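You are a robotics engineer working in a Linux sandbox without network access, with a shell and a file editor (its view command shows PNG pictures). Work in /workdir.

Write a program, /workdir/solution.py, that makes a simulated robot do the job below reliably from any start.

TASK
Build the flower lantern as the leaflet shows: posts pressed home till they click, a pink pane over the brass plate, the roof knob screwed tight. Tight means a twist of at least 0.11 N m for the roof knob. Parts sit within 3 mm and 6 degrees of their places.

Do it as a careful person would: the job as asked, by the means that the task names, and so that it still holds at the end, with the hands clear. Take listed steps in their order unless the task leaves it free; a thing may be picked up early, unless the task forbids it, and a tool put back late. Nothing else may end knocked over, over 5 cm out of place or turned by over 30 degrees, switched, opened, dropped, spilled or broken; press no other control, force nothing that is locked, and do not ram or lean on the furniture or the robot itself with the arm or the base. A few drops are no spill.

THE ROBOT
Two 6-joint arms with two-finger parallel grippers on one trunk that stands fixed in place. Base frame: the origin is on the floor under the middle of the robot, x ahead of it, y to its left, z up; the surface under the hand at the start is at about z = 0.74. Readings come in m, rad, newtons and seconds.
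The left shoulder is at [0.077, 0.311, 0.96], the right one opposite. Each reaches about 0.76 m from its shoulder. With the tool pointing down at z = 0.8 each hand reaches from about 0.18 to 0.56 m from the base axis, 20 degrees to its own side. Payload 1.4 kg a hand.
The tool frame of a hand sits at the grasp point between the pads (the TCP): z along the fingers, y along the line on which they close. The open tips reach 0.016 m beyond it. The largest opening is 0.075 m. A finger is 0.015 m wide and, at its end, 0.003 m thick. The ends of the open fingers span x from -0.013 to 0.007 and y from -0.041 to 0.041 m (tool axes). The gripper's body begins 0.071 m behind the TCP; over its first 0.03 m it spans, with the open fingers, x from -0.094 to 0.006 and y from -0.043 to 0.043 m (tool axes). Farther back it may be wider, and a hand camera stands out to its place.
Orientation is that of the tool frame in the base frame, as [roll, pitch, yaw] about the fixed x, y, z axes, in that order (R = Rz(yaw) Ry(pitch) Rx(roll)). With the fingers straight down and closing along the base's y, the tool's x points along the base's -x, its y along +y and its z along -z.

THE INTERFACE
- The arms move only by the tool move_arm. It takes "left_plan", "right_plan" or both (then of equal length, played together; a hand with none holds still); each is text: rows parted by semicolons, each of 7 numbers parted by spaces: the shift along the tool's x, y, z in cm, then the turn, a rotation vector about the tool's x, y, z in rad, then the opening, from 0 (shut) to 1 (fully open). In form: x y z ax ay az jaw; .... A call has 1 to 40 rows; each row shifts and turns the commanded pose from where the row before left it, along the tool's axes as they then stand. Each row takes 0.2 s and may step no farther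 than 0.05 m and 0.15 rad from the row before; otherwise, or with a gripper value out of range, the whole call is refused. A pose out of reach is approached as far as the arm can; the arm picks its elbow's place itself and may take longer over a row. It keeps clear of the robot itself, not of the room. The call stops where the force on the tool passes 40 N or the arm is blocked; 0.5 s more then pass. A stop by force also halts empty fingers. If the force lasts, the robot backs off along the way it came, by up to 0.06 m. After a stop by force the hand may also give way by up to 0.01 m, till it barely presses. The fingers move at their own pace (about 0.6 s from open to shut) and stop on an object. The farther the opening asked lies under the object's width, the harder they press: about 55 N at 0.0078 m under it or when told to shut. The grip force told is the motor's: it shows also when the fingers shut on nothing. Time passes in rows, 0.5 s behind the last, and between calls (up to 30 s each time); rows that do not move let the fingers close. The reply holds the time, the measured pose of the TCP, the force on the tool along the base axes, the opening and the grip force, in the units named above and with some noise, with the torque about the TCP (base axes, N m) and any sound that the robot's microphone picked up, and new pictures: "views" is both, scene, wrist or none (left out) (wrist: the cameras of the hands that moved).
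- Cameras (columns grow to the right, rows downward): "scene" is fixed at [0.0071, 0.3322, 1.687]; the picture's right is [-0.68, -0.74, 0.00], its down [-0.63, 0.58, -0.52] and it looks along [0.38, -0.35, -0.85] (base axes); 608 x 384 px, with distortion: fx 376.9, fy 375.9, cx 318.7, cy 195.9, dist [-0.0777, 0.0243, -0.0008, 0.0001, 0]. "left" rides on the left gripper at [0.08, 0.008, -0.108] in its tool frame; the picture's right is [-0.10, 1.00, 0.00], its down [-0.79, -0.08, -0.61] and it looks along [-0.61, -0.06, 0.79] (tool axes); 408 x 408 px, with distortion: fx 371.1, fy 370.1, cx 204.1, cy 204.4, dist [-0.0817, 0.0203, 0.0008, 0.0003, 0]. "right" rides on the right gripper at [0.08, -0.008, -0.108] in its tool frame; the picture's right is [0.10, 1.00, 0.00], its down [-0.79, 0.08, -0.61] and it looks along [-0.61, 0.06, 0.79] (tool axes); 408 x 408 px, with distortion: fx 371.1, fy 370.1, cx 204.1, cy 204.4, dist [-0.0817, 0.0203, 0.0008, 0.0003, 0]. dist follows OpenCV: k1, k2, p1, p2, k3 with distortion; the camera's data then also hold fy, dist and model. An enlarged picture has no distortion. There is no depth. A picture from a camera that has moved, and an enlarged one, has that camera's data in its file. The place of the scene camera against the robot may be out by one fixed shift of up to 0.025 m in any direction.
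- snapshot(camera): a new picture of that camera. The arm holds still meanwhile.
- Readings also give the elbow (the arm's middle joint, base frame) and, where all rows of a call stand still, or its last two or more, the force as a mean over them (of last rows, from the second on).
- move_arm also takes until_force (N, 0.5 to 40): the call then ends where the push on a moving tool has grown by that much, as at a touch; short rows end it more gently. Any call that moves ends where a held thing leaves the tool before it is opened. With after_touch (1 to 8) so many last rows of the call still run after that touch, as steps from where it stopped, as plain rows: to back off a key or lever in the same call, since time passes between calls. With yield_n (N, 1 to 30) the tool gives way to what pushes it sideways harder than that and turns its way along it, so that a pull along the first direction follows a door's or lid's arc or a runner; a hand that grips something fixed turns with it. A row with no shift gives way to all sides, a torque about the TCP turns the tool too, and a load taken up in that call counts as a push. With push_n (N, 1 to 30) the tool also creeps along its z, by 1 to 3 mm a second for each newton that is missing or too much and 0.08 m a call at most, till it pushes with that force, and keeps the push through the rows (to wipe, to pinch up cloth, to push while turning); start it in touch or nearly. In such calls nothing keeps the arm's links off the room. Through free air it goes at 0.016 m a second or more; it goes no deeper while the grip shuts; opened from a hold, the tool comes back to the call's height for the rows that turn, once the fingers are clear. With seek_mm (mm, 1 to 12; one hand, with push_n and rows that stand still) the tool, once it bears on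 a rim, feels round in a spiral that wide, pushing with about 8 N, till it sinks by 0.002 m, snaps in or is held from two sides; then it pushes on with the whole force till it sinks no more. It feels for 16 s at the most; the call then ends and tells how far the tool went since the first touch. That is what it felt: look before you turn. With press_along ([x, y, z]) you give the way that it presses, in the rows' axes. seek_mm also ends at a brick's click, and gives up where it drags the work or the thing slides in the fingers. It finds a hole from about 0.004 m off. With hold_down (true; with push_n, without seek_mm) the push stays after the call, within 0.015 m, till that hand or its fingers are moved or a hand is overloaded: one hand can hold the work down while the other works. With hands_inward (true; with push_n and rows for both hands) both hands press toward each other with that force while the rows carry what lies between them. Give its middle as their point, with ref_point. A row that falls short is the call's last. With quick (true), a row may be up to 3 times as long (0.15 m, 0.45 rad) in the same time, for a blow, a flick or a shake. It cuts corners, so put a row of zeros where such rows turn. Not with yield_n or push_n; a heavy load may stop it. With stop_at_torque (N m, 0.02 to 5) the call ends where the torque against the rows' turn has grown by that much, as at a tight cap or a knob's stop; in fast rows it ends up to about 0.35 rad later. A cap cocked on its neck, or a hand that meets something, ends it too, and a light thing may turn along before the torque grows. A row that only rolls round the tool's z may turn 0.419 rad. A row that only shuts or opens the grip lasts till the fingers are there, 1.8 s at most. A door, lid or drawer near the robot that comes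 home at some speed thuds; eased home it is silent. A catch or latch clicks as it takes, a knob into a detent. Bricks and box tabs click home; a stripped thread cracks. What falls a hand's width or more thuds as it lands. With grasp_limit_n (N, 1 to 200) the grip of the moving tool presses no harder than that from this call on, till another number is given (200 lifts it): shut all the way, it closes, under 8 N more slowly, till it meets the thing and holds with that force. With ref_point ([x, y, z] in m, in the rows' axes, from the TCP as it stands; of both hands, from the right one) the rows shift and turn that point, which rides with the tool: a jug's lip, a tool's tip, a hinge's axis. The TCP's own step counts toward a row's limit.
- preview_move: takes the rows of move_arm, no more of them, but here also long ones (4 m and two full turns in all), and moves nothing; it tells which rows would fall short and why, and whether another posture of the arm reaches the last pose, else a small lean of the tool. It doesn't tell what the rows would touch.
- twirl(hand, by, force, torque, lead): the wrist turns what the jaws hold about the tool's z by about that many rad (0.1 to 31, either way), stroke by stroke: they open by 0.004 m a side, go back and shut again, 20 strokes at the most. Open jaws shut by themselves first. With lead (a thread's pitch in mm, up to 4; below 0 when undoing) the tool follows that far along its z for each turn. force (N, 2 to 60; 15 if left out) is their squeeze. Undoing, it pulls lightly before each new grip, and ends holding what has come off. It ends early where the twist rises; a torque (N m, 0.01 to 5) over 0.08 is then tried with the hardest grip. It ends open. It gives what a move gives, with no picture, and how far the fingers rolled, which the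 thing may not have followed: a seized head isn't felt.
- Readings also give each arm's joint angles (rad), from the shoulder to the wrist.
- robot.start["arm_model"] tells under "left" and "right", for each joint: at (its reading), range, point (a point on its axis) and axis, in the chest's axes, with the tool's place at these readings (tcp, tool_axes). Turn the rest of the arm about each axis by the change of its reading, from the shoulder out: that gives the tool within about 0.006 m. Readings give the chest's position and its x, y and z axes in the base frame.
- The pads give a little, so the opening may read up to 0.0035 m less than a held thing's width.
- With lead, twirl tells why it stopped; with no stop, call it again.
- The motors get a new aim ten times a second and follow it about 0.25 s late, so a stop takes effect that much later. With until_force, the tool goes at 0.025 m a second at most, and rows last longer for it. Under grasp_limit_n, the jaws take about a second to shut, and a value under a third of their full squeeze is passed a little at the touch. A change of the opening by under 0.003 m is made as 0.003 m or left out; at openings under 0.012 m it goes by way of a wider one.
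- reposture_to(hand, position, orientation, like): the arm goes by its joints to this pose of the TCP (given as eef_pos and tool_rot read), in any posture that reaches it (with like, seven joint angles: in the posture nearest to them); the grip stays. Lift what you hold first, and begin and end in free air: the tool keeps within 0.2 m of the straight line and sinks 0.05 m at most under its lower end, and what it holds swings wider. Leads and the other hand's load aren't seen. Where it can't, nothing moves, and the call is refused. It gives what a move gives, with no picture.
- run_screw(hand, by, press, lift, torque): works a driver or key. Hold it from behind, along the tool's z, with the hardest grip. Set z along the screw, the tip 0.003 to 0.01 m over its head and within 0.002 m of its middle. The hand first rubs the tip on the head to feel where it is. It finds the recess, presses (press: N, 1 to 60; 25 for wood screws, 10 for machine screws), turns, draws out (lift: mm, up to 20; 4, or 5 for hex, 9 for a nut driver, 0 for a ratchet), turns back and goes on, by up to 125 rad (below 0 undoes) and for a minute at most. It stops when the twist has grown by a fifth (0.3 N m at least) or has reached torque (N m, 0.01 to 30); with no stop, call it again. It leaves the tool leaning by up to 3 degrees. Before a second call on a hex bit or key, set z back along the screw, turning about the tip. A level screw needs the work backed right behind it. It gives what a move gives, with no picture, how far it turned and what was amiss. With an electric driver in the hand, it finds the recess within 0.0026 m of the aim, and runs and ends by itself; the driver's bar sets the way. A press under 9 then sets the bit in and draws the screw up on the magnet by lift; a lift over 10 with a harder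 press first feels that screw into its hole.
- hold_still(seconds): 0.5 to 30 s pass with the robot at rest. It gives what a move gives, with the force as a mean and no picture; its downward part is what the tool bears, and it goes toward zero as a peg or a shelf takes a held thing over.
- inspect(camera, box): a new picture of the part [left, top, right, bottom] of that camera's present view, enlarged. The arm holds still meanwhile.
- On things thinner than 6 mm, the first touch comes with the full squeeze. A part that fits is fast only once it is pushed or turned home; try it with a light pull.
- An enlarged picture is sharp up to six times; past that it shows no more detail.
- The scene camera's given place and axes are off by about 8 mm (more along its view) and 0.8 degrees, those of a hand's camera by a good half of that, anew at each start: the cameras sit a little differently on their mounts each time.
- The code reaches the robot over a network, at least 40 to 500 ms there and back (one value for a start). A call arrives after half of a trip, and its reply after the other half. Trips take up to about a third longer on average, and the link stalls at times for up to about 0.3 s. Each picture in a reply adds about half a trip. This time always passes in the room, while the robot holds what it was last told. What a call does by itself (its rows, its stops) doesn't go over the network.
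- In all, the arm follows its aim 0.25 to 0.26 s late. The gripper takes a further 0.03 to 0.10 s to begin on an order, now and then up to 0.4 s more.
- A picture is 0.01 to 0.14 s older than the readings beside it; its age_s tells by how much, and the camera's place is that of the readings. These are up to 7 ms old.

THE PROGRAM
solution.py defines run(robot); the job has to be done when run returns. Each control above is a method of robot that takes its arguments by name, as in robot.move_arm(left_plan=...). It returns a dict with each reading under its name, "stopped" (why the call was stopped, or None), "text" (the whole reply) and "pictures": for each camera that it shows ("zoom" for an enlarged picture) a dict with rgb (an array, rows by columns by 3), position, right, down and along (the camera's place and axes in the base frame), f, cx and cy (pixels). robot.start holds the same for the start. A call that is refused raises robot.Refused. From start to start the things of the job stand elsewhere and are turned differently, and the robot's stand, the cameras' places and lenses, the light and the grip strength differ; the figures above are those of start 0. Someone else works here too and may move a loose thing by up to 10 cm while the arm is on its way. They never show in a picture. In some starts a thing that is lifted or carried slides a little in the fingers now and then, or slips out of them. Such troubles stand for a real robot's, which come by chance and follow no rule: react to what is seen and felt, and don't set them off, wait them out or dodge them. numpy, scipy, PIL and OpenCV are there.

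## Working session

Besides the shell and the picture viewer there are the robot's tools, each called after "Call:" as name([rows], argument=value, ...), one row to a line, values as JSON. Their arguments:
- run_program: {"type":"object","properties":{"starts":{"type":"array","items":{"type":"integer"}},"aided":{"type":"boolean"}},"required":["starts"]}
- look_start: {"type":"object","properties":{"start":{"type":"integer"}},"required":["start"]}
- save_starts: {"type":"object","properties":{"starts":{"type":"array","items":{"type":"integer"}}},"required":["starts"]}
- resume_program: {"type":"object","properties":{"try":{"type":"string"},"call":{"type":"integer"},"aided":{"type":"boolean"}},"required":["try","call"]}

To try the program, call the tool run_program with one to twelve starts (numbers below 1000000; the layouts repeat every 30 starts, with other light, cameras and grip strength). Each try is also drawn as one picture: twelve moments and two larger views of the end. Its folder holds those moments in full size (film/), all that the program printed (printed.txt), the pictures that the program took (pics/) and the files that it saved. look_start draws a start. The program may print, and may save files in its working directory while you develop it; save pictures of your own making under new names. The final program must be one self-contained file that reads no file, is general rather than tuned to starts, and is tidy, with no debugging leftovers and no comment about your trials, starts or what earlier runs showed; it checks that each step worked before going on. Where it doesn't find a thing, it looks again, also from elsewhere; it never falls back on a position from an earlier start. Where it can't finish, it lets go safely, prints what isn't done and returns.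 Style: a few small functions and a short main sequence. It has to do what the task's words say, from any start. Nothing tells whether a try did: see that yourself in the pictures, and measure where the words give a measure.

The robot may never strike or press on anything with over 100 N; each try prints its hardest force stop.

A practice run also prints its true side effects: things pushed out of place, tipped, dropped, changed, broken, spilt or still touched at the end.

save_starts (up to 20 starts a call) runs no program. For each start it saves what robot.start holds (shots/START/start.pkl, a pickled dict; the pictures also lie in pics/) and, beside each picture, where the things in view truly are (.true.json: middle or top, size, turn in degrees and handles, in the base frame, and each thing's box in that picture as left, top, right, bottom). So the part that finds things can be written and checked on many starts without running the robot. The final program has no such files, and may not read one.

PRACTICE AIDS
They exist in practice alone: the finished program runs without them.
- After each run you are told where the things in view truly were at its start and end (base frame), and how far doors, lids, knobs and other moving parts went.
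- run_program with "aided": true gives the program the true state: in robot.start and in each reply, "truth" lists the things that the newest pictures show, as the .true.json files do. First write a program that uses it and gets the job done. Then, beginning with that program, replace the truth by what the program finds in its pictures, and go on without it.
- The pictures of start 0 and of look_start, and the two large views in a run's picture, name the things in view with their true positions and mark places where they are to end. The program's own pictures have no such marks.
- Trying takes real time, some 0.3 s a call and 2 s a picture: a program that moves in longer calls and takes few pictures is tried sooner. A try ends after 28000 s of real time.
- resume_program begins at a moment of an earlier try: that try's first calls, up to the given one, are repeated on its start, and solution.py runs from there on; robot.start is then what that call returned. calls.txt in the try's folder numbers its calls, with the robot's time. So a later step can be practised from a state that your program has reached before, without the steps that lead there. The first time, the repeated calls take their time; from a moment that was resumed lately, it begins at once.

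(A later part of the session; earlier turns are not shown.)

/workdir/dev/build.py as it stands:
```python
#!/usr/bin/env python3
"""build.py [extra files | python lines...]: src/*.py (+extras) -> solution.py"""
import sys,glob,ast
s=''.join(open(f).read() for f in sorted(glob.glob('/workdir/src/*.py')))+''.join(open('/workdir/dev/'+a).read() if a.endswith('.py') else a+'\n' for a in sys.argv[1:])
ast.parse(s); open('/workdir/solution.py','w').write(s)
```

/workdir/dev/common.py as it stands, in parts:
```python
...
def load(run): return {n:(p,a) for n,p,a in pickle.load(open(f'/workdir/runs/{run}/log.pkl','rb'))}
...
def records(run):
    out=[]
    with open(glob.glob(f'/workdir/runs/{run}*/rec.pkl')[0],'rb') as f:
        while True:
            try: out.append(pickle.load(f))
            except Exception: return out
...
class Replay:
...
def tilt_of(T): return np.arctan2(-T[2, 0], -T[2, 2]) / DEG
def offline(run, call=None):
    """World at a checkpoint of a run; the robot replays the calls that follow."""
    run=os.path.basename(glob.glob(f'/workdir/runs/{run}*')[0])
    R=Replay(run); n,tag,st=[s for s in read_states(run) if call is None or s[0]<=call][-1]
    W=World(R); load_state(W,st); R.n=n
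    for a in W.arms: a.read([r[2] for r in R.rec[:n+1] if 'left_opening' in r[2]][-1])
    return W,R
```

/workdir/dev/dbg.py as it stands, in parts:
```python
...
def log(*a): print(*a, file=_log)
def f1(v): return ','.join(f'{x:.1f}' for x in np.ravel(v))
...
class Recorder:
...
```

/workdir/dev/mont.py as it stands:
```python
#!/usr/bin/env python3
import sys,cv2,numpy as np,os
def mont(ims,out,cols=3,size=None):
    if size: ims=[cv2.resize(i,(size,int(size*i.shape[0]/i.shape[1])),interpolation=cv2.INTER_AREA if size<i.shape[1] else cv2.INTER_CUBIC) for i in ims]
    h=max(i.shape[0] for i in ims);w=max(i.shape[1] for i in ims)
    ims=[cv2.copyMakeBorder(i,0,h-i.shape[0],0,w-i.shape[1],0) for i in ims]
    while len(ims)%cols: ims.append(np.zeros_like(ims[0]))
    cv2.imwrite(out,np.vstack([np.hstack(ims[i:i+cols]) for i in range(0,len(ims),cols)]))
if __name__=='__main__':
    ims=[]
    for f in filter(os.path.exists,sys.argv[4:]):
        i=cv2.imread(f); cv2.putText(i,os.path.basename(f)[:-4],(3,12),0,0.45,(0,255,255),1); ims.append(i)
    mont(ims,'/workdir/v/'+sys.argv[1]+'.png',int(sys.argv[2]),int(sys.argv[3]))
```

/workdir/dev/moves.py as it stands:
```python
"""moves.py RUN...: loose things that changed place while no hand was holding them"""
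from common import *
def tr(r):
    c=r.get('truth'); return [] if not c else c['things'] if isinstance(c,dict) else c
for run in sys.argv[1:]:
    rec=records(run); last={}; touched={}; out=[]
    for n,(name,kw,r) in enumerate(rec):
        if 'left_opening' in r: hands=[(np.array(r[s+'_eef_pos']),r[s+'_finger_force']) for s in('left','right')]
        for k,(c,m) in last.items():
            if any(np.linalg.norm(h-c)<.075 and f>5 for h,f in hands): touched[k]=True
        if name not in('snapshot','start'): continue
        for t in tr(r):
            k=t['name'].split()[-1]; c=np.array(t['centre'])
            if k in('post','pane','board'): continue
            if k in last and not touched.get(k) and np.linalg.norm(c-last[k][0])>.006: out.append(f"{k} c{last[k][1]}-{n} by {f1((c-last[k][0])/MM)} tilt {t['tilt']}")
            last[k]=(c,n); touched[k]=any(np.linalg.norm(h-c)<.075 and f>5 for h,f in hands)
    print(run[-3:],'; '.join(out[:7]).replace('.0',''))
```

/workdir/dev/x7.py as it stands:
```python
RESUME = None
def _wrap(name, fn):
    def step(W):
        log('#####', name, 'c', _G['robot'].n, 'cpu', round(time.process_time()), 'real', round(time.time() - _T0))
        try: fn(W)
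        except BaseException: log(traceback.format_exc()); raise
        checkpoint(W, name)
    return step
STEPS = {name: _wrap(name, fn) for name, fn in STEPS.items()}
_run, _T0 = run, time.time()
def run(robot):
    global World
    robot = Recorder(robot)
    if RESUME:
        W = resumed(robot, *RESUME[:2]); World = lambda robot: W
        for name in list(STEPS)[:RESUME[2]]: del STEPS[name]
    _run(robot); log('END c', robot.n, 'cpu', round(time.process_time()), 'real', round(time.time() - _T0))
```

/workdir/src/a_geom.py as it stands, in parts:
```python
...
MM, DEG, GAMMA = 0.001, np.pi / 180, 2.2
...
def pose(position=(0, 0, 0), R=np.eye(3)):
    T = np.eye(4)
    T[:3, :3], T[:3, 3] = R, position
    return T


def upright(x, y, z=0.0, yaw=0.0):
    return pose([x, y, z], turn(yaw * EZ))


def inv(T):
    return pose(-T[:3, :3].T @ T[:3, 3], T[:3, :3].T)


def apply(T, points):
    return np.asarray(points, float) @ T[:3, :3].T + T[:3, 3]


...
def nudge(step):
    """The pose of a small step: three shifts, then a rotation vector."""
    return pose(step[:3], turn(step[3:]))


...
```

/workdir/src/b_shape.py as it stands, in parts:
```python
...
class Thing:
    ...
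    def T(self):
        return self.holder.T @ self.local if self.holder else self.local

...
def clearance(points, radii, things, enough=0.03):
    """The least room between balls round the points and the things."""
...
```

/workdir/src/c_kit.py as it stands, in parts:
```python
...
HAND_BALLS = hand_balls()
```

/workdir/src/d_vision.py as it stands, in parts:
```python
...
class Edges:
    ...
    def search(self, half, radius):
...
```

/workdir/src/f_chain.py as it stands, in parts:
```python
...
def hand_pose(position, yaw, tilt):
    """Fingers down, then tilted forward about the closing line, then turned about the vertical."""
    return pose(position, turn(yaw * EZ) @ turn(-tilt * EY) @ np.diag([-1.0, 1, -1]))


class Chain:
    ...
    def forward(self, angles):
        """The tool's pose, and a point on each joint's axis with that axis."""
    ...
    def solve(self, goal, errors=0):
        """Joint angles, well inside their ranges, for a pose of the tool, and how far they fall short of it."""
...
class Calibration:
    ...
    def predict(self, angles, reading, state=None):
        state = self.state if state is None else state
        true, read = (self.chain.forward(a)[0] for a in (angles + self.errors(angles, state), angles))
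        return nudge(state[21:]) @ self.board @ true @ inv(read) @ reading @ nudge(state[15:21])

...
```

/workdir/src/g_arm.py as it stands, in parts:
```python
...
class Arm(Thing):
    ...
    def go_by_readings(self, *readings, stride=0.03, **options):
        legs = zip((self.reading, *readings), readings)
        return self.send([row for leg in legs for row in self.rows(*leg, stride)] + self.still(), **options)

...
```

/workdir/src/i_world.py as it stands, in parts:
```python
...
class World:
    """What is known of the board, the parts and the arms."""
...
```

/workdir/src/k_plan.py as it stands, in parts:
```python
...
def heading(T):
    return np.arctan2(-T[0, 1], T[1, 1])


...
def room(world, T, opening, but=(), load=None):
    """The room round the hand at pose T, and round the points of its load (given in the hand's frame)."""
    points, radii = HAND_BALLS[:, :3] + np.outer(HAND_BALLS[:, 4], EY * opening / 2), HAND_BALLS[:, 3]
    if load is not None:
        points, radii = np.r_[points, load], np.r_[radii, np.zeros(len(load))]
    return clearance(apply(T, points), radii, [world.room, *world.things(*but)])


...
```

```bash
cd /workdir/dev && ./lg 036_start88 '##### cup' 14 260; python3 - <<'E'
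from common import *
rec=records('036_start88')
def P(d,s): return pose(d[s+'_eef_pos'],Rotation.from_euler('xyz',d[s+'_tool_rot']).as_matrix())
k=0
for n,(name,kw,d) in enumerate(rec):
    if name=='move_arm' and 38<n<50:
        s='left' if 'left_plan' in kw else 'right'; T=P(d,s)
        print(n,s,T[:3,3]*1e3,'tilt',f1(tilt_of(T)/DEG*DEG),'head',f1(heading(T)/DEG),np.array(d[s+'_joint angles'])/DEG,'cam',apply(T,[.087,0,-.117])*1e3,[l for l in d['text'].split('\n') if 'reach' in l])
E
cat fake.py t18.py all.sh
```

```text
##### cup and candle c 37 cpu 93 real 568
== cup c 37 t 51.9
  chose left  tilt 10.0 0,1.6,25.0 headings -90.0,-30.0
    c39 move_arm {} left hand out of reach, approached as far as the arm can: row 13 (row 13: the arm would meet the robot's body; short by .025 m and .087 rad)
  n0039 pick l board 166/183  1.4,-.4,.2,-.4,.5,0
  settled cup .82 -2.6,-.1,23.1,0,165.8,.2
    c41 move_arm {} left hand out of reach, approached as far as the arm can: row 3 (row 3: the arm would meet the robot's body; short by .011 m and .035 rad)
    c42 move_arm {} left hand out of reach, approached as far as the arm can: row 1 (row 1: the arm would meet the robot's body; short by .03 m and .087 rad)
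    c43 move_arm {} left hand out of reach, approached as far as the arm can: row 1 (row 1: the arm would meet the robot's body; short by .03 m and .087 rad)
    c44 move_arm {} left hand out of reach, approached as far as the arm can: row 1 (row 1: the arm would meet the robot's body; short by .03 m and .087 rad)
    c45 move_arm {} left hand out of reach, approached as far as the arm can: row 1 (row 1: the arm would meet the robot's body; short by .03 m and .087 rad)
    c46 move_arm {} left hand out of reach, approached as far as the arm can: row 1 (row 1: the arm would meet the robot's body; short by .029 m and .087 rad)
    c47 move_arm {} left hand out of reach, approached as far as the arm can: row 1 (row 1: the arm would meet the robot's body; short by .03 m and .087 rad)
    c48 move_arm {} left hand out of reach, approached as far as the arm can: row 1 (row 1: the arm would meet the robot's body; short by .029 m and .087 rad)
39 left [222.3 104.  835.7] tilt 7.9 head -74.4 [ 58.61   5.33   0.   134.01  30.08  98.2  -17.19] cam [176.04 197.19 937.85] ["left hand out of reach, approached as far as the arm can: row 13 (row 13: the arm would meet the robot's body; short by 0.025 m and 0.087 rad)"]
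41 left [225.1  87.5 823.5] tilt 8.0 head -77.3 [ 60.5    9.63   0.   132.58  26.59  98.72 -18.51] cam [182.03 182.7  925.18] ["left hand out of reach, approached as far as the arm can: row 3 (row 3: the arm would meet the robot's body; short by 0.011 m and 0.035 rad)"]
42 left [225.2  87.5 823.5] tilt 8.0 head -77.3 [ 60.5    9.63   0.   132.58  26.59  98.72 -18.51] cam [182.13 182.7  925.18] ["left hand out of reach, approached as far as the arm can: row 1 (row 1: the arm would meet the robot's body; short by 0.03 m and 0.087 rad)"]
43 left [225.2  87.5 823.6] tilt 8.0 head -77.3 [ 60.5    9.63   0.   132.58  26.59  98.72 -18.51] cam [182.13 182.7  925.28] ["left hand out of reach, approached as far as the arm can: row 1 (row 1: the arm would meet the robot's body; short by 0.03 m and 0.087 rad)"]
44 left [225.3  87.4 823.6] tilt 8.0 head -77.3 [ 60.5    9.63   0.   132.58  26.59  98.72 -18.51] cam [182.23 182.6  925.28] ["left hand out of reach, approached as far as the arm can: row 1 (row 1: the arm would meet the robot's body; short by 0.03 m and 0.087 rad)"]
45 left [225.3  87.4 823.6] tilt 8.0 head -77.3 [ 60.5    9.63   0.   132.58  26.59  98.72 -18.51] cam [182.23 182.6  925.28] ["left hand out of reach, approached as far as the arm can: row 1 (row 1: the arm would meet the robot's body; short by 0.03 m and 0.087 rad)"]
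46 left [225.3  87.4 823.6] tilt 8.0 head -77.3 [ 60.5    9.68   0.   132.58  26.59  98.72 -18.51] cam [182.23 182.6  925.28] ["left hand out of reach, approached as far as the arm can: row 1 (row 1: the arm would meet the robot's body; short by 0.029 m and 0.087 rad)"]
47 left [225.3  87.3 823.6] tilt 8.0 head -77.3 [ 60.5    9.68   0.   132.58  26.59  98.72 -18.51] cam [182.23 182.5  925.28] ["left hand out of reach, approached as far as the arm can: row 1 (row 1: the arm would meet the robot's body; short by 0.03 m and 0.087 rad)"]
48 left [225.3  87.3 823.6] tilt 8.0 head -77.3 [ 60.5    9.68   0.   132.58  26.59  98.72 -18.51] cam [182.23 182.5  925.28] ["left hand out of reach, approached as far as the arm can: row 1 (row 1: the arm would meet the robot's body; short by 0.029 m and 0.087 rad)"]
49 left [225.3  87.3 823.6] tilt 8.0 head -77.3 [ 60.5    9.68   0.   132.58  26.59  98.72 -18.51] cam [182.23 182.5  925.28] ["left hand out of reach, approached as far as the arm can: row 1 (row 1: the arm would meet the robot's body; short by 0.03 m and 0.087 rad)"]
"""Kinematic stand-in: exact arm, no pictures. For testing the planning on the layouts."""
import common
from common import *
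from lay import layout
ST=unpack(records('016')[0][2])
class Fake:
    class Refused(Exception): pass
    def __init__(self):
        self.start=ST; self.n=0; self.s=dict(ST); self.s['stopped']=None; self.C={s:Chain(ST,s) for s in('left','right')}; self.short=0; self.rows=0; self.W=None
        self.T={s:pose(ST[s+'_eef_pos'],Rotation.from_euler('xyz',ST[s+'_tool_rot']).as_matrix()) for s in self.C}; self.last=self.s
    def move_arm(self,**kw):
        self.n+=1; s='left' if 'left_plan' in kw else 'right'; T=self.T[s]
        for r in kw[s+'_plan'].split(';'):
            r=np.array([float(x) for x in r.split()]); T=T@nudge(r[:6]*[.01,.01,.01,1,1,1]); self.rows+=1
            assert np.linalg.norm(r[:3])<5 and np.linalg.norm(r[3:6])<.15 and 0<=r[6]<=1,r
        if 'push_n' in kw:
            arm=self.W.arms[s=='right']; T=moved(T,-min(offset(arm.held,self.seat)[1]-(.0062 if self.seat.swing else 0),.012)*EZ)
        q,e=self.C[s].solve(T); self.short=max(self.short,e); self.T[s]=T; d=self.s=dict(self.s)
        op=r[6]*OPEN
        if op==0: op=self.width-.001
        d[s+'_wrist_force']=[0,0,6*('push_n' in kw)]
        d.update({s+'_eef_pos':T[:3,3],s+'_tool_rot':Rotation.from_matrix(T[:3,:3]).as_euler('xyz'),s+'_joint angles':np.insert(q,2,0),s+'_opening':op,'text':'','heard':'snap' if 'push_n' in kw else None,'stopped':'torque' if 'stop_at_torque' in kw and W_gap(self.W) else None}); return d
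def W_gap(W): return W.knob.local[2,3]<.0622
class NoFit:
    anchored=True; view=None
    def share(self,*a): return 1
    def support(self,*a): return 100,100
def fake_world(s):
    L=layout(s); ps=[t['centre'] for t in L if 'post' in t['name']]; pn=[t['centre'] for t in L if 'pane' in t['name']]
    bx=ps[0][0]-.06; by=min(p[1] for p in ps)-.15 if len(ps)==4 else max(p[1] for p in pn)+.152
    R=Fake(); W=World(R); R.W=W; off=np.array([bx,by,.748])
    for a in W.arms: a.calibration.board=pose(-off); a.read(R.s); a.located=True; a.go_by_readings(a.home)
    default=dict(cup=(-.1,.1),candle=(-.1,-.1),knob=(-.16,0))
    if s==2: default=dict(candle=(-.177,.051),knob=(-.212,-.196))
    for p in W.loose[1:]:
        ts=[t for t in L if t['name'].split()[-1]==p.name]
        c,yaw=(np.array(ts[0]['centre'])-off,ts[0]['yaw']) if ts else (None,0)
        if s==2 and p.name in default: c=default[p.name]
        if c is None:
            c=[q for q in ((-.1,.1),(-.1,-.1),(-.16,0),(-.17,.1),(-.1,0)) if vacant(W,q,.035)][0]
        p.local=at_rest(p.shape,upright(c[0],c[1],0,yaw*DEG))
    def look(arm,parts=None,*a,**k):
        return NoFit()
    W.look=look; common.postures=lambda *a: []; W.settle=lambda views,part,guesses: (setattr(part,'local',guesses[0][0]),1)[1]
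    for a in W.arms: a.view=lambda: None
    return W,R
_pick=common.pick
def pick(world,arm,part,*a,**k): arm.robot.width=part.width; return _pick(world,arm,part,*a,**k)
common.pick=pick
_watch=common.watch
def watch(world,arm,seat,*a,**k): arm.robot.seat=seat; return _watch(world,arm,seat,*a,**k)
common.watch=watch
from fake import *
import traceback
_nm=common.next_move
def nm(W,p,seat,*a):
    o=_nm(W,p,seat,*a); print(f' {p.name[:4]}:{o[0].side[0]}{tilt_of(o[3]@o[1]):.0f}'+('' if o[2] is seat else '*'),end='',flush=True); return o
common.next_move=nm
for s in map(int,sys.argv[1:]):
    W,R=fake_world(s); t=time.time(); print(s,end='')
    if s==10: W.knob.local=W.knob.local@pose([0,0,.028],turn(np.pi*EX))
    if s==19: W.candle.local=W.candle.local@pose([0,0,.018],turn(np.pi/2*EY))@pose([0,0,-.025])
    try:
        for f in list(STEPS.values())[1:]: f(W)
        for a in W.arms: stand_clear(W,a)
    except Trouble as e: print(' !!',e,end='')
    print(' |',f1(W.base.T[:2,3]/MM),R.n,R.rows,f'{R.short:.3f} {time.time()-t:.0f}s',flush=True)
export OMP_NUM_THREADS=1; (timeout 575 python3 $1 $(seq 0 2 28) > /tmp/a.txt 2>&1 &  timeout 575 python3 $1 $(seq 1 2 29) > /tmp/b.txt 2>&1; wait); cat /tmp/a.txt /tmp/b.txt | sed 's/post://g; s/pane://g'
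```

```bash
cd /workdir/dev && cat > x16.py <<'E'
def run(robot):
    import re
    robot = Recorder(robot); W = World(robot); arm = W.arms[0]; out = []
    for a in W.arms: a.go_by_readings(a.home)
    arm.go_by_readings(hand_pose([.3, .2, .9], 0, .2))
    rng = np.random.default_rng(1)
    for i in range(220):
        arm.jaw = .05
        y, z, h, t = rng.uniform(-.1, .45), rng.choice([.76, .78, .82, .86, .9]), rng.uniform(-130, 130), rng.choice([-40, -20, 0, 10, 10, 20, 30, 50])
        h += np.arctan2(y - .3, .2) / DEG
        Ts = [hand_pose([x, y, z], h * DEG, t * DEG) for x in np.arange(.36, .15, -.006)]
        if arm.joints.solve(Ts[0])[1] > 1e-3: continue
        rows = [arm.rows(a, b, 9, 9)[0] for a, b in zip([arm.reading] + Ts, Ts)]
        try: r = robot.r.preview_move(left_plan="; ".join(" ".join(f"{v:.5f}" for v in row) for row in rows))
        except Exception as e: log('refused', e); continue
        out.append((Ts, r['text']))
    pickle.dump(out, open('prev.pkl', 'wb'))
E
./build.py dbg.py tr.py x7.py x16.py
```

```text
(no output)
```

Call:
run_program(starts=[88])

```text
start 88: the program ran to its end; ended at 21 s after 183 calls; force stops 0; side effects: none; picture: runs/040_start88/film.png
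truly, at the start (base frame, m): candle cup middle [0.233, 0.02, 0.755], turned 58.0 degrees; battery candle middle [0.25, 0.151, 0.778], turned -112.0 degrees; flower pane middle [0.486, -0.052, 0.797], turned 0.0 degrees; flower pane middle [0.486, -0.112, 0.797], turned 0.0 degrees; flower pane middle [0.486, -0.232, 0.797], turned 0.0 degrees; flower pane middle [0.486, -0.172, 0.797], turned 0.0 degrees; top frame middle [0.329, 0.455, 0.753], turned 110.0 degrees; lantern roof middle [0.309, -0.225, 0.783], turned 112.0 degrees; lantern post middle [0.503, 0.43, 0.807], turned -90.0 degrees; lantern post middle [0.503, 0.37, 0.807], turned -90.0 degrees; lantern post middle [0.503, 0.31, 0.807], turned -90.0 degrees; lantern post middle [0.503, 0.25, 0.807], turned -90.0 degrees; roof knob middle [0.315, -0.088, 0.762], turned 42.0 degrees
truly, at the end (base frame, m): candle cup middle [0.233, 0.02, 0.755], turned 58.0 degrees; flower pane middle [0.486, -0.052, 0.797], turned 0.0 degrees; flower pane middle [0.486, -0.112, 0.797], turned 0.0 degrees; flower pane middle [0.486, -0.232, 0.797], turned 0.0 degrees; flower pane middle [0.486, -0.172, 0.797], turned 0.0 degrees; top frame middle [0.329, 0.455, 0.753], turned 110.0 degrees; lantern roof middle [0.309, -0.225, 0.783], turned 112.0 degrees; lantern post middle [0.503, 0.43, 0.807], turned -90.0 degrees; lantern post middle [0.503, 0.37, 0.807], turned -90.0 degrees; lantern post middle [0.503, 0.31, 0.807], turned -90.0 degrees; lantern post middle [0.503, 0.25, 0.807], turned -90.0 degrees; roof knob middle [0.315, -0.088, 0.762], turned 42.0 degrees; work board middle [0.398, 0.1, 0.753], turned -90.0 degrees; lantern leaflet middle [0.742, 0.151, 0.873], turned -77.0 degrees
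```

```bash
cd /workdir/dev && python3 - <<'E'
import pickle,glob
o=pickle.load(open(glob.glob('/workdir/runs/040*/prev.pkl')[0],'rb')); print(len(o))
for T,t in o[:4]: print(t[:600],'\n')
E
```

```text
180
left hand would fall short: row 33, 34, 35 (row 33: the arm would meet the robot's body; short by 0.004 m and 0.0 rad; no clear posture reaches the last pose from here; it does with the tool turned by [-0.105, 0.506, 0.0] rad about the base axes) 

left hand would fall short: row 26, 27, 28, 29, 30, 31, 32, 33, 34, 35 (row 26: the arm would meet the robot's body; short by 0.007 m and 0.0 rad; no clear posture reaches the last pose from here) 

every row is in reach 

left hand would fall short: row 26, 27, 28, 29, 30, 31, 32, 33, 34, 35 (row 26: the arm would meet the robot's body; short by 0.007 m and 0.0 rad; no clear posture reaches the last pose from here) 
```

```bash
cd /workdir/dev && cat > t38.py <<'E'
from common import *
import re
o=pickle.load(open(glob.glob('/workdir/runs/040*/prev.pkl')[0],'rb')); R=Replay('040'); W=World(R); arm=W.arms[0]
rows=[]
for Ts,t in o:
    m=re.search(r'row (\d+): ([^;]*);',t)
    k=int(m[1])-1 if m else len(Ts)
    mine=next((i for i,T in enumerate(Ts) if not (arm.joints.solve(T)[1]<3e-4 and T[0,3]>.205 and clearance(apply(T,HAND_BALLS[-1:,:3]),HAND_BALLS[-1:,3],[W.stand])>0)),len(Ts))
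    if m and k<mine:
        T=Ts[k]; q,_=arm.joints.solve(T); _,J,_=arm.joints.forward(q); P=apply(T,HAND_BALLS[:,:3]); i=(P[:,0]-HAND_BALLS[:,3]).argmin()
        print(k,mine,m[2][-14:],f1(T[:3,3]/MM),'h',f1(heading(T)/DEG),'t',f1(tilt_of(upright(0,0,0,-heading(T))@T)),'q',f1(q/DEG),'minx',f1(P[i]/MM),HAND_BALLS[i,3]/MM,'wrist',f1(J[3]/MM))
E
python3 t38.py | sed 's/\.0\b//g'
```

```text
25 26 e robot's body 210,81.4,820 h -98.7 t 30 q 48,0.2,145.5,14.2,67.2,-46.6 minx 163.1,52.9,927 17 wrist 199.8,144.8,1055.6
19 26 e robot's body 246,327.2,780 h 116.2 t 10 q -12.6,2.4,153.2,26.8,99.7,103.8 minx 177.5,371.1,868.4 17 wrist 242.6,340.8,1025.4
21 26 e robot's body 234,357.2,780 h 100.6 t -40 q -52.9,36.3,132.8,40.4,61.6,40.1 minx 169.7,472.8,798.8 17 wrist 230.1,524.4,943.7
20 26 e robot's body 240,-9.5,760 h -104.8 t 10 q 61.4,35.4,110.9,26.4,83.2,-42.9 minx 181.6,-66.2,848.4 17 wrist 231.8,-15.2,1004.9
23 26 e robot's body 222,-41.7,780 h -90.8 t 20 q 63.6,30,115.1,16.9,81,-25.7 minx 179.3,-94.5,879.2 17 wrist 212,-5.7,1021.8
22 26 e robot's body 228,377,780 h 101.7 t 20 q -19.9,0.5,155.2,21.3,109.8,81.3 minx 176,420.7,879.2 17 wrist 227.5,360.4,1025.3
23 26 e robot's body 222,100.8,780 h -79.3 t 10 q 52.4,15.7,136.8,18.5,85.5,-26.5 minx 178.4,105.3,874.3 17 wrist 217.6,95.7,1024.5
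17 26 e robot's body 258,-39.6,760 h -115.7 t -20 q 70.1,60.6,70.7,63,104.2,-43.9 minx 171.8,-121.8,820.5 17 wrist 221.5,-145.2,973
19 26 e robot's body 246,279.3,780 h -115.9 t 10 q 10.6,2.2,153.4,27,80.4,-105.5 minx 177.8,234.9,868.4 17 wrist 243,265.6,1025.4
14 26 e robot's body 276,168.6,820 h -128.8 t -20 q 53.4,15.1,134.2,36,109.3,-74.5 minx 173.5,108.1,880.5 17 wrist 218.5,86.6,1035
23 26 e robot's body 222,178.3,780 h -84.6 t 30 q 26,-2.3,161.1,4.4,64.7,-54.9 minx 176.1,218.2,864.3 17 wrist 198.6,232.6,1017
23 26 e robot's body 222,171.5,820 h -88.5 t 50 q 10.4,-9.7,161.6,14.3,41.5,-71.8 minx 178.2,240.5,884.1 17 wrist 202,273.8,1032.5
23 26 e robot's body 222,449.5,780 h 127.5 t -0 q -53.8,11.5,144.1,24.4,90,73.7 minx 137.5,490.5,855 17 wrist 195.2,484.3,1020.4
22 26 e robot's body 228,58.2,780 h -115.1 t 30 q 47.1,17.1,137,13.8,62.4,-65 minx 175,44.1,887 17 wrist 236.4,110.5,1018.4
22 26 e robot's body 228,213.8,820 h 94.2 t -20 q -4.2,-6.1,157.8,28.3,70,90 minx 177.9,321.8,880.5 17 wrist 220.7,311.8,1035.3
13 26 e robot's body 282,-74.7,820 h -142 t -20 q 71.6,52.7,70.8,63.4,108.8,-69.2 minx 188.7,-147.5,1016.4 38 wrist 207.3,-143.6,1034.7
22 24 e robot's body 228,424.8,780 h 76.6 t 30 q -27.2,-2.4,162,-0.1,112.3,45.2 minx 176.9,391.7,864.3 17 wrist 194.3,369,1015.3
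23 26 e robot's body 222,229.7,760 h -80.6 t -0 q 33.9,12.3,151.2,16.6,90,-46.7 minx 181.2,219,835 17 wrist 229.1,186.3,1000.4
8 26 e robot's body 312,112.1,760 h -151.9 t -40 q 63.3,39.1,131.5,10.5,130,-88.2 minx 154.6,28.2,904.1 38 wrist 188.5,44.8,933
23 26 e robot's body 222,354.4,860 h -90.6 t -40 q 28.2,6.1,148.1,47.1,124.7,-55.6 minx 178.7,229.5,878.8 17 wrist 244.2,201.1,1028.1
21 26 e robot's body 234,-27.3,760 h -100.4 t 10 q 63.4,37.5,107.1,27.4,84,-36.6 minx 180.1,-88.3,848.4 17 wrist 226.8,-32.2,1004.8
24 26 e robot's body 216,380.9,820 h -86.6 t 10 q -23,-9.7,151.4,41.7,80.6,-109.9 minx 173.3,391,914.3 17 wrist 220.9,368.2,1065.4
25 26 e robot's body 210,268.7,820 h -96.3 t 20 q 6,-15.6,155.6,40.2,70,-90.4 minx 162.4,220.3,919.2 17 wrist 211.9,284.1,1065.4
25 26 e robot's body 210,315.4,820 h -82.4 t -40 q 36.3,22.9,141.5,45.7,117.6,-38.4 minx 175.2,259,874.9 17 wrist 258.6,153.9,983.1
22 26 e robot's body 228,431.7,780 h 121.1 t 10 q -42,7.5,147.3,23.2,99.8,79 minx 156,469.7,868.4 17 wrist 218.7,442.3,1025.4
14 26 e robot's body 276,-64.1,780 h -136.3 t -40 q 76.1,71.6,54.6,76.5,123.9,-53.2 minx 147.2,-187.4,924.1 38 wrist 181.2,-188.9,947.4
8 26 e robot's body 312,-74.4,780 h -171.1 t -40 q 74.1,50.4,97.5,26.3,129.6,-99.1 minx 135.8,-102,924.1 38 wrist 171,-88.9,952.7
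25 26 e robot's body 210,17.2,820 h -112.5 t 30 q 55.3,12.5,131,19.2,65.2,-53.3 minx 157.7,0.7,927 17 wrist 214.6,77.1,1056.7
24 26 e robot's body 216,-4.1,820 h -88.8 t 10 q 63.9,24.7,111.6,34.7,85.8,-24.6 minx 173.8,7.6,914.3 17 wrist 211.1,-8,1064.6
21 26 e robot's body 234,358.2,820 h 101.4 t -40 q -53.4,27.4,132.9,48.9,61.4,40.5 minx 168,472.8,838.8 17 wrist 227.8,525.1,983.8
23 24 e robot's body 222,-11.7,780 h -73.1 t 10 q 63,31.5,111.8,26.8,88.3,-9.9 minx 178.2,-11.9,874.3 17 wrist 220.4,-14.1,1024.4
23 26 e robot's body 222,-13.2,760 h -78.1 t -0 q 64.4,42,99.9,38.1,90,-13.7 minx 181.7,-25.7,835 17 wrist 231,-56.2,1000.4
17 26 e robot's body 258,-42.8,760 h -154.1 t 10 q 62.1,41.4,99.6,39.4,80,-92 minx 177,-35.5,848.4 17 wrist 245.2,-49.4,1005.5
24 26 e robot's body 216,-10.7,820 h -84.7 t 20 q 62.4,18.9,120.9,21.6,82.6,-21 minx 171.5,14,910.6 17 wrist 203.6,25.7,1061.5
23 26 e robot's body 222,58.3,760 h -111.7 t 50 q 37,23.4,146.6,-7.5,42.4,-67 minx 184.3,77.1,872.6 17 wrist 241,163.8,971.3
24 26 e robot's body 216,290.2,820 h 76.5 t 20 q 9.3,-15.8,155.7,38.6,110,85.6 minx 168.5,272,910.6 17 wrist 210.3,275.3,1065.4
25 26 e robot's body 210,166.7,820 h 63 t 10 q 37.6,-3.7,146.3,39.3,99.9,100.7 minx 161.8,72.3,920.1 26 wrist 218.3,178.1,1065.5
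20 26 e robot's body 240,233.8,760 h -114.3 t 20 q 15.6,9.8,152.3,21,70.2,-99.3 minx 179.8,202.6,859.2 17 wrist 250.3,246.9,1005.3
25 26 e robot's body 210,-2.5,820 h -108.4 t 30 q 57.7,14.6,128.5,16.8,67.2,-46.7 minx 159,-22.7,927 17 wrist 210.7,61.8,1055.7
24 26 e robot's body 216,249.6,820 h -88.5 t -0 q 31,-6.6,150.3,36.3,90,-57.4 minx 174.1,244.5,895 17 wrist 217.2,205.6,1060.4
8 26 e robot's body 312,-3.4,780 h -167.3 t -40 q 71.1,42.1,115.2,17.5,129.7,-98 minx 138.1,-42.8,924.1 38 wrist 172.6,-28.1,952.8
24 26 e robot's body 216,198.4,820 h -103.2 t 10 q 37.1,-6.9,149.1,33.7,80.9,-65.7 minx 159.2,140.2,908.4 17 wrist 208.5,187.6,1065.3
24 26 e robot's body 216,177.2,780 h -101 t 50 q 8.3,10.3,156.7,16.3,40.1,-94.3 minx 175.4,188.6,892.6 17 wrist 239.1,273.9,994.6
23 24 e robot's body 222,299,760 h 74.4 t 10 q -4.5,3.3,160.4,12.9,99.4,69.7 minx 178.2,298.2,854.3 17 wrist 221.4,312.6,1005.3
24 26 e robot's body 216,97.8,820 h -79.6 t 10 q 53.8,8.4,133.7,28.8,85.7,-25.4 minx 172.4,102.6,914.3 17 wrist 211.7,93,1064.6
23 26 e robot's body 222,20.1,760 h -84.5 t -0 q 62.8,36.8,109.6,33.6,90,-21.7 minx 180.6,12.1,835 17 wrist 226.2,-23.6,1000.4
19 26 e robot's body 246,137.9,760 h -113.8 t -40 q 66.1,48.4,112.5,48.6,118.4,-40.1 minx 174,-25.2,904.1 38 wrist 203.9,-23.9,923.6
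24 26 e robot's body 216,19.6,820 h -159 t 10 q 63.5,20.3,117.7,42.9,80,-95.6 minx 135.9,33.9,908.4 17 wrist 203,13.4,1065.5
15 26 e robot's body 270,102.2,780 h -145.9 t -0 q 52,20.5,131.1,28.4,90,-93.8 minx 176.9,89.9,855 17 wrist 233.5,77.6,1020.4
22 26 e robot's body 228,139.9,780 h -107.7 t 30 q 32.8,7.5,149.7,14.2,61.1,-72.6 minx 177.3,119.1,887 17 wrist 232.3,188.9,1019.3
```

```bash
cd /workdir/dev && cat > t38.py <<'E'
from common import *
import re
o=pickle.load(open(glob.glob('/workdir/runs/040*/prev.pkl')[0],'rb')); R=Replay('040'); W=World(R); arm=W.arms[0]
data=[]
for Ts,t in o:
    m=re.search(r'row (\d+): ([^;]*);',t)
    k=int(m[1])-1 if m else len(Ts)
    ik=next((i for i,T in enumerate(Ts) if not (arm.joints.solve(T)[1]<3e-4 and T[0,3]>.205)),len(Ts))
    data.append((Ts,k,ik))
for name,extra in (('none',[]),('rail',[[x,y,-88,26] for x in(-80,-44,-8) for y in(-45,45)]),('rail30',[[x,y,-88,30] for x in(-80,-44,-8) for y in(-45,45)]),('rail35',[[x,y,-88,35] for x in(-75,-44,-12) for y in(-42,42)]),('rail40',[[x,y,-88,40] for x in(-70,-16) for y in(-40,40)]),('rail45',[[x,y,-88,45] for x in(-70,-16) for y in(-35,35)])):
  for wr in (38,55):
    B=np.array(extra+[[87,0,-117,26],[-44,0,-225,wr]])*MM; d=[]
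    for Ts,k,ik in data:
        mine=next((i for i,T in enumerate(Ts[:ik]) if clearance(apply(T,B[:,:3]),B[:,3],[W.stand])<0),ik)
        d.append(mine-min(k,ik))
    d=np.array(d); print(name,wr,'viol',np.sort(d[d>0]),'loss',d[d<=0].mean()*6,np.sort(d)[:8])
E
python3 t38.py
```

```text
none 38 viol [ 1  1  1  1  1  1  1  1  2  2  2  2  2  2  2  2  2  2  3  3  3  3  3  3  3  3  3  3  3  4  4  4  4  4  5  5  5  6  6  6  7  7  8  9  9 11] loss -16.83582089552239 [-19 -14 -14 -14 -13 -13 -12 -12]
none 55 viol [ 1  1  1  1  1  1  1  1  2  2  2  2  2  2  2  2  2  2  3  3  3  3  3  3  3  3  3  3  3  4  4  4  4  4  5  5  5  5  6  6  6  7  7  9 10] loss -17.77777777777778 [-19 -14 -14 -14 -13 -13 -12 -12]
rail 38 viol [1 1 1 1 1 1 2 2 2 2 2 2 2] loss -17.389221556886227 [-19 -14 -14 -14 -14 -13 -13 -12]
rail 55 viol [1 1 1 1 1 1 2 2 2 2 2 2 2] loss -17.964071856287426 [-19 -14 -14 -14 -14 -13 -13 -12]
rail30 38 viol [1 1 1 1 1 2 2 2 2 2 2 2] loss -18.464285714285715 [-19 -14 -14 -14 -14 -13 -13 -12]
rail30 55 viol [1 1 1 1 1 2 2 2 2 2 2 2] loss -19.0 [-19 -14 -14 -14 -14 -13 -13 -12]
rail35 38 viol [1 1 1 1 1 2 2 2 2 2 2 2] loss -18.714285714285715 [-19 -14 -14 -14 -14 -13 -13 -12]
rail35 55 viol [1 1 1 1 1 2 2 2 2 2 2 2] loss -19.214285714285715 [-19 -14 -14 -14 -14 -13 -13 -12]
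rail40 38 viol [1 1 1 1 1 1 2 2 2 2 2 2] loss -19.285714285714285 [-19 -15 -14 -14 -14 -13 -13 -12]
rail40 55 viol [1 1 1 1 1 1 2 2 2 2 2 2] loss -19.785714285714285 [-19 -15 -14 -14 -14 -13 -13 -12]
rail45 38 viol [1 1 1 1 1 1 2 2 2 2 2 2] loss -19.535714285714285 [-19 -15 -14 -14 -14 -13 -13 -12]
rail45 55 viol [1 1 1 1 1 1 2 2 2 2 2 2] loss -20.035714285714285 [-19 -15 -14 -14 -14 -13 -13 -12]
```

```bash
cd /workdir/dev && ./sm 036_start82 | tail -12; python3 moves.py 036_start82; ./lg 036_start82 'n0613' 14 170; python3 - <<'E'
from common import *
rec=records('036_start82')
def P(d,s): return pose(d[s+'_eef_pos'],Rotation.from_euler('xyz',d[s+'_tool_rot']).as_matrix())
for n,(name,kw,d) in enumerate(rec):
    if name=='move_arm' and 606<n<632:
        s='left' if 'left_plan' in kw else 'right'; T=P(d,s)
        print(n,s,len(kw[s+'_plan'].split(';')),f1(T[:3,3]*1e3),'tilt',f1(tilt_of(upright(0,0,0,-heading(T))@T)),'head',f1(heading(T)/DEG),f1(np.array(d[s+'_joint angles'])/DEG),d[s+'_wrist_force'],d[s+'_moment'],d['time_s'])
E
ls ../runs/036_start82/film
```

```text
#frame c548 [l20.0] fram;[r10.0] roof;
#knob c609 [r*30.0][r0]
    c642 {} heard: thud
    c643 {} heard: thud, thud
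  FIND knob c 645 Lost('the knob is not on its stud')
  located knob lead .18 13 -165.8,-219.4,13.8 lean .5 yaw 0
  located knob lead .09 21 -165.9,-219.3,13.8 lean .6 yaw 0[r*30.0]
  FIND knob c 695 Lost('the knob is not where it was')
  located knob lead -.09 13 -117.3,-144.3,14.0 lean 1.0 yaw 0
  located knob lead -.04 21 -96.2,-147.3,14.1 lean 1.1 yaw 0
<run_path>.Trouble: not found: knob
END c 745 cpu 259 real 1941
t82 candle c60-63 by 58,-6,0 tilt 0; cup c617-623 by -4,-5,0 tilt 0; candle c617-623 by -5,-5,0 tilt 0; frame c617-623 by -7,-12,8 tilt 6; roof c617-623 by 17,-50,11 tilt 6; frame c684-687 by 3,7,-8 tilt 0; roof c684-687 by 133,16,-145 tilt 136
  n0613 pick r board 186/211  -.3,.2,-.1,0,0,0 | knob 22/40 .6,-.2,-.1,-.2,.1,0
  picked True .0264 -.6,.2,-.7,-.1,-.6,-.1
  n0617 watch r board 264/285  .9,-.1,.7,-.1,.2,-.1 | base 0/0 0,0,0,0,0,0 | knob 23/40 0,0,0,0,0,0
  pushed 5 .8,.8,-.8,.3,-.1,0 -2.8,-4.1,8.2
  sunk .8,.8,-.8,.3,-.1,0 -2.8,-4.1,8.2
  n0622 release r board 308/319  0,-1.1,.9,.2,.1,0 | base 0/0 0,0,0,0,0,0
  settled knob .60 -.2,0,.2,-.3,.1,0
  chose right  tilt 0 0,0,28.0 headings 44.9,120.3
  n0624 pick r board 150/163  .3,.2,.4,.1,.1,-.1
  settled knob .63 -1.3,0,28.2,0,179.1,.1
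  n0629 pick r board 107/120  .1,.5,.1,0,0,-.1 | knob 8/26 -1.0,2.9,.2,-.4,-.1,0
  picked True .0264 1.9,-.1,-.6,-.1,-.4,-.2
  SHIFTED .2,-.8,.8,-.1,0,0
  n0633 watch r board 201/216  -.9,-.3,-.2,.1,-.1,-.2 | roof 36/163 .2,-.1,0,0,0,-.1 | base 2/20 .7,-.5,0,0,0,-.2 | knob 21/26 0,0,0,0,0,0
607 right 1 370.2,-165.6,934.7 tilt 7.3 head 5.0 22.9,18.1,0.0,93.0,62.3,93.4,17.5 [-3.2, -1.2, -0.9] [0.01, -0.01, 0.0] 831.7
608 right 5 363.9,-165.2,972.4 tilt 7.3 head 5.4 23.3,16.4,0.0,86.6,70.5,93.4,17.7 [0.2, -0.7, -2.3] [0.01, -0.03, 0.03] 833.4
610 right 19 319.3,-331.7,800.0 tilt 29.0 head 63.8 -16.2,10.4,0.0,138.6,25.9,61.4,-78.5 [0.6, -0.8, 2.7] [-0.03, 0.1, -0.01] 839.4
612 right 4 327.2,-319.7,772.4 tilt 29.2 head 64.5 -13.3,16.9,0.0,139.3,17.9,61.4,-75.9 [-1.4, -0.5, 2.3] [0.0, 0.03, 0.01] 843.0
613 right 1 328.0,-320.0,772.1 tilt 29.2 head 64.3 -13.3,17.0,0.0,139.2,17.9,61.4,-75.9 [-1.4, 0.1, 3.6] [-0.05, 0.0, -0.03] 844.6
615 right 3 327.5,-320.7,792.2 tilt 29.1 head 64.3 -13.5,13.1,0.0,137.8,23.4,61.4,-76.0 [0.5, 1.2, -2.7] [0.02, -0.01, 0.0] 846.4
616 right 28 350.0,41.0,780.2 tilt 28.4 head 19.2 53.7,39.4,0.0,100.3,18.0,108.5,29.9 [2.3, 4.2, -1.3] [-0.09, -0.01, -0.03] 857.1
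618 right 2 350.2,40.4,778.7 tilt 28.2 head 19.1 53.5,39.5,0.0,100.6,17.5,108.1,29.9 [0.8, 1.2, 2.4] [-0.02, 0.0, -0.02] 858.7
619 right 8 350.6,40.6,771.8 tilt 28.4 head 19.1 53.5,40.4,0.0,101.0,16.2,108.1,29.8 [-2.8, -4.1, 8.2] [-0.02, 0.07, 0.03] 861.0
620 right 2 350.4,41.1,772.3 tilt 28.4 head 19.1 53.5,40.3,0.0,101.0,16.2,108.1,29.8 [-1.6, -2.2, 3.5] [0.06, 0.02, -0.03] 862.1
621 right 1 351.5,41.7,772.4 tilt 28.4 head 19.2 53.4,40.5,0.0,100.6,16.3,107.9,29.8 [-2.6, -3.8, 0.8] [-0.03, -0.03, 0.0] 863.2
622 right 4 337.2,37.9,795.9 tilt 28.1 head 19.7 54.6,35.4,0.0,103.0,19.3,108.0,30.6 [2.5, 3.5, -1.4] [0.05, -0.01, 0.03] 864.9
624 right 9 353.2,41.9,810.2 tilt -2.5 head 49.1 49.3,62.8,0.0,48.4,71.4,89.8,0.2 [0.5, 0.0, 0.7] [-0.04, 0.0, -0.02] 868.2
626 right 4 356.4,45.0,779.4 tilt -2.3 head 49.7 49.3,65.9,0.0,49.2,67.2,89.8,-0.3 [1.5, 3.8, 0.2] [-0.03, 0.06, 0.0] 871.8
627 right 2 355.0,42.3,775.5 tilt -2.6 head 49.7 49.3,65.7,0.0,50.7,66.2,90.1,-0.4 [3.0, 4.2, -1.5] [-0.01, 0.03, -0.02] 872.9
628 right 2 355.6,43.6,776.6 tilt -2.4 head 49.7 49.4,65.7,0.0,50.3,66.4,90.1,-0.4 [-0.4, -0.2, -1.9] [0.06, 0.02, 0.03] 874.0
629 right 1 357.2,43.9,778.3 tilt -2.2 head 49.6 49.2,65.7,0.0,49.9,66.5,90.1,-0.4 [-5.8, -5.2, -0.2] [0.04, -0.03, -0.04] 875.0
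631 right 3 356.6,44.0,796.4 tilt -2.3 head 49.7 49.3,64.7,0.0,47.8,69.8,90.1,-0.4 [1.9, 1.3, -2.5] [0.03, 0.0, 0.03] 876.8
00_0s.png
01_41s.png
02_98s.png
03_145s.png
04_213s.png
05_267s.png
06_367s.png
07_456s.png
08_633s.png
09_872s.png
10_972s.png
11_1137s.png
```

```bash
cd /workdir/dev && python3 - <<'E'
from common import *
rec=records('036_start82')
def tr(r):
    c=r.get('truth'); return [] if not c else c['things'] if isinstance(c,dict) else c
for n in range(606,636):
    name,kw,d=rec[n]; print(n,name[:4],' | '.join(f"{t['name'].split()[-1]} {f1(np.array(t['centre'])*1e3)} y{t['yaw']} t{t['tilt']}" for t in tr(d) if t['name'].split()[-1] in('roof','frame','base')).replace('.0',''))
W,R=offline('036_start82',615); arm=W.arms[1]; T=arm.reading
print(W.base.T[:3,3], apply(inv(arm.calibration.robot_on_board),W.base.T[:3,3]))
for i,r in enumerate(rec[616][1]['right_plan'].split(';')):
    T=T@nudge(np.array([float(x) for x in r.split()])[:6]*[.01,.01,.01,1,1,1]); q,_=arm.joints.solve(T); Tb=arm.calibration.predict(q,T)
    print(i,f1(T[:3,3]/MM),f1(heading(T)/DEG),f1(q/DEG),'room',f1(room(W,Tb,.03,[W.knob])/MM))
E
```

```text
606 move frame 370,-161,878 y0 t0 | roof 370,-161,911 y90 t0 | base 369,-161,763 y-90 t0
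607 move frame 370,-161,878 y0 t0 | roof 370,-161,911 y90 t0 | base 369,-161,763 y-90 t0
608 move frame 370,-161,878 y0 t0 | roof 370,-161,911 y90 t0 | base 369,-161,763 y-90 t0
609 snap frame 370,-161,878 y0 t0 | roof 370,-161,911 y90 t0 | base 369,-161,763 y-90 t0
610 move frame 370,-161,878 y0 t0 | roof 370,-161,911 y90 t0 | base 369,-161,763 y-90 t0
611 snap frame 370,-161,878 y0 t0 | roof 370,-161,911 y90 t0 | base 369,-161,763 y-90 t0
612 move frame 370,-161,878 y0 t0 | roof 370,-161,911 y90 t0 | base 369,-161,763 y-90 t0
613 move frame 370,-161,878 y0 t0 | roof 370,-161,911 y90 t0 | base 369,-161,763 y-90 t0
614 snap frame 370,-161,878 y0 t0 | roof 370,-161,911 y90 t0 | base 369,-161,763 y-90 t0
615 move frame 370,-161,878 y0 t0 | roof 370,-161,911 y90 t0 | base 369,-161,763 y-90 t0
616 move frame 370,-161,878 y0 t0 | roof 370,-161,911 y90 t0 | base 369,-161,763 y-90 t0
617 snap frame 370,-161,878 y0 t0 | roof 370,-161,911 y90 t0 | base 369,-161,763 y-90 t0
618 move frame 370,-161,878 y0 t0 | roof 370,-161,911 y90 t0 | base 369,-161,763 y-90 t0
619 move frame 370,-161,878 y0 t0 | roof 370,-161,911 y90 t0 | base 369,-161,763 y-90 t0
620 move frame 370,-161,878 y0 t0 | roof 370,-161,911 y90 t0 | base 369,-161,763 y-90 t0
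621 move frame 363,-173,886 y11 t6 | roof 387,-211,922 y73 t6 | base 366,-166,763 y-86 t0
622 move frame 363,-173,886 y11 t6 | roof 387,-211,922 y73 t6 | base 366,-166,763 y-86 t0
623 snap frame 363,-173,886 y11 t6 | roof 387,-211,922 y73 t6 | base 366,-166,763 y-86 t0
624 move frame 363,-173,886 y11 t6 | roof 387,-211,922 y73 t6 | base 366,-166,763 y-86 t0
625 snap frame 363,-173,886 y11 t6 | roof 387,-211,922 y73 t6 | base 366,-166,763 y-86 t0
626 move frame 363,-173,886 y11 t6 | roof 387,-211,922 y73 t6 | base 366,-166,763 y-86 t0
627 move frame 363,-173,886 y11 t6 | roof 387,-211,922 y73 t6 | base 366,-166,763 y-86 t0
628 move frame 363,-173,886 y11 t6 | roof 387,-211,922 y73 t6 | base 366,-166,763 y-86 t0
629 move frame 363,-173,886 y11 t6 | roof 387,-211,922 y73 t6 | base 366,-166,763 y-86 t0
630 snap frame 363,-173,886 y11 t6 | roof 387,-211,922 y73 t6 | base 366,-166,763 y-86 t0
631 move frame 363,-173,886 y11 t6 | roof 387,-211,922 y73 t6 | base 366,-166,763 y-86 t0
632 move frame 363,-173,886 y11 t6 | roof 387,-211,922 y73 t6 | base 366,-166,763 y-86 t0
633 snap frame 363,-173,886 y11 t6 | roof 387,-211,922 y73 t6 | base 366,-166,763 y-86 t0
634 move frame 363,-173,886 y11 t6 | roof 387,-211,922 y73 t6 | base 366,-166,763 y-86 t0
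635 move frame 363,-173,886 y11 t6 | roof 387,-211,922 y73 t6 | base 366,-166,763 y-86 t0
[-0.12 -0.06 -0.  ] [ 0.38 -0.15  0.75]
0 328.4,-320.1,797.1 64.3 -13.2,12.2,137.4,24.4,61.4,-75.8 room 14.4
1 328.8,-320.2,822.1 64.3 -13.2,7.9,135.0,31.0,61.4,-75.8 room 20.3
2 329.2,-320.3,847.0 64.3 -13.2,4.3,132.1,37.5,61.4,-75.8 room 20.4
3 329.5,-320.4,872.0 64.3 -13.2,1.4,128.7,43.8,61.4,-75.8 room 22.7
4 329.9,-298.2,886.2 60.7 -6.8,-1.7,127.9,44.0,65.1,-65.0 room 21.9
5 330.3,-276.0,900.4 57.0 -0.3,-3.3,125.8,45.2,69.1,-54.8 room 21.1
6 330.7,-253.8,914.6 53.4 6.0,-3.6,122.6,47.2,73.3,-45.1 room 14.9
7 331.1,-231.6,928.8 49.7 11.9,-2.6,118.2,50.2,77.3,-36.0 room 19.0
8 331.5,-209.5,942.9 46.1 17.3,-0.5,112.8,54.0,81.1,-27.5 room 26.3
9 331.9,-187.3,957.1 42.4 22.2,2.5,106.4,58.6,84.4,-19.5 room 18.9
10 332.3,-165.1,971.3 38.8 26.6,6.4,99.0,63.9,87.2,-12.0 room 20.1
11 332.7,-142.9,985.5 35.3 30.4,11.0,90.4,70.0,89.5,-4.9 room 28.6
12 334.4,-119.8,970.5 33.9 33.7,12.3,92.2,65.1,90.7,-0.3 room 27.5
13 336.1,-96.7,955.5 32.5 36.9,14.1,93.4,60.5,92.1,4.1 room 30.0
14 337.8,-73.6,940.6 31.0 39.9,16.4,94.0,56.2,93.7,8.2 room 30.0
15 339.5,-50.4,925.6 29.6 42.8,19.0,94.1,52.1,95.4,12.2 room 30.0
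16 341.2,-27.3,910.6 28.2 45.5,22.0,93.5,48.4,97.3,15.9 room 30.0
17 342.9,-4.2,895.7 26.7 48.0,25.4,92.3,45.2,99.2,19.4 room 30.0
18 344.6,18.9,880.7 25.3 50.4,29.1,90.4,42.4,101.2,22.8 room 30.0
19 346.3,42.0,865.7 23.8 52.6,33.2,87.9,40.0,103.3,25.9 room 30.0
20 348.0,65.1,850.8 22.3 54.7,37.6,84.6,38.2,105.5,28.9 room 30.0
21 349.7,88.3,835.8 20.8 56.6,42.3,80.5,37.0,107.6,31.8 room 30.0
22 351.4,111.4,820.8 19.4 58.5,47.3,75.5,36.5,109.8,34.5 room 30.0
23 351.0,93.9,805.6 19.4 57.4,45.2,82.9,30.7,109.4,33.5 room 30.0
24 350.6,76.5,790.4 19.4 56.2,43.8,89.6,25.2,108.9,32.3 room 20.7
25 350.3,59.0,775.2 19.4 54.9,42.7,95.6,19.9,108.4,31.1 room 13.6
26 349.9,41.6,760.0 19.4 53.6,42.2,101.0,14.6,107.9,29.8 room -1.4
27 349.9,41.6,760.0 19.4 53.6,42.2,101.0,14.6,107.9,29.8 room -1.4
```

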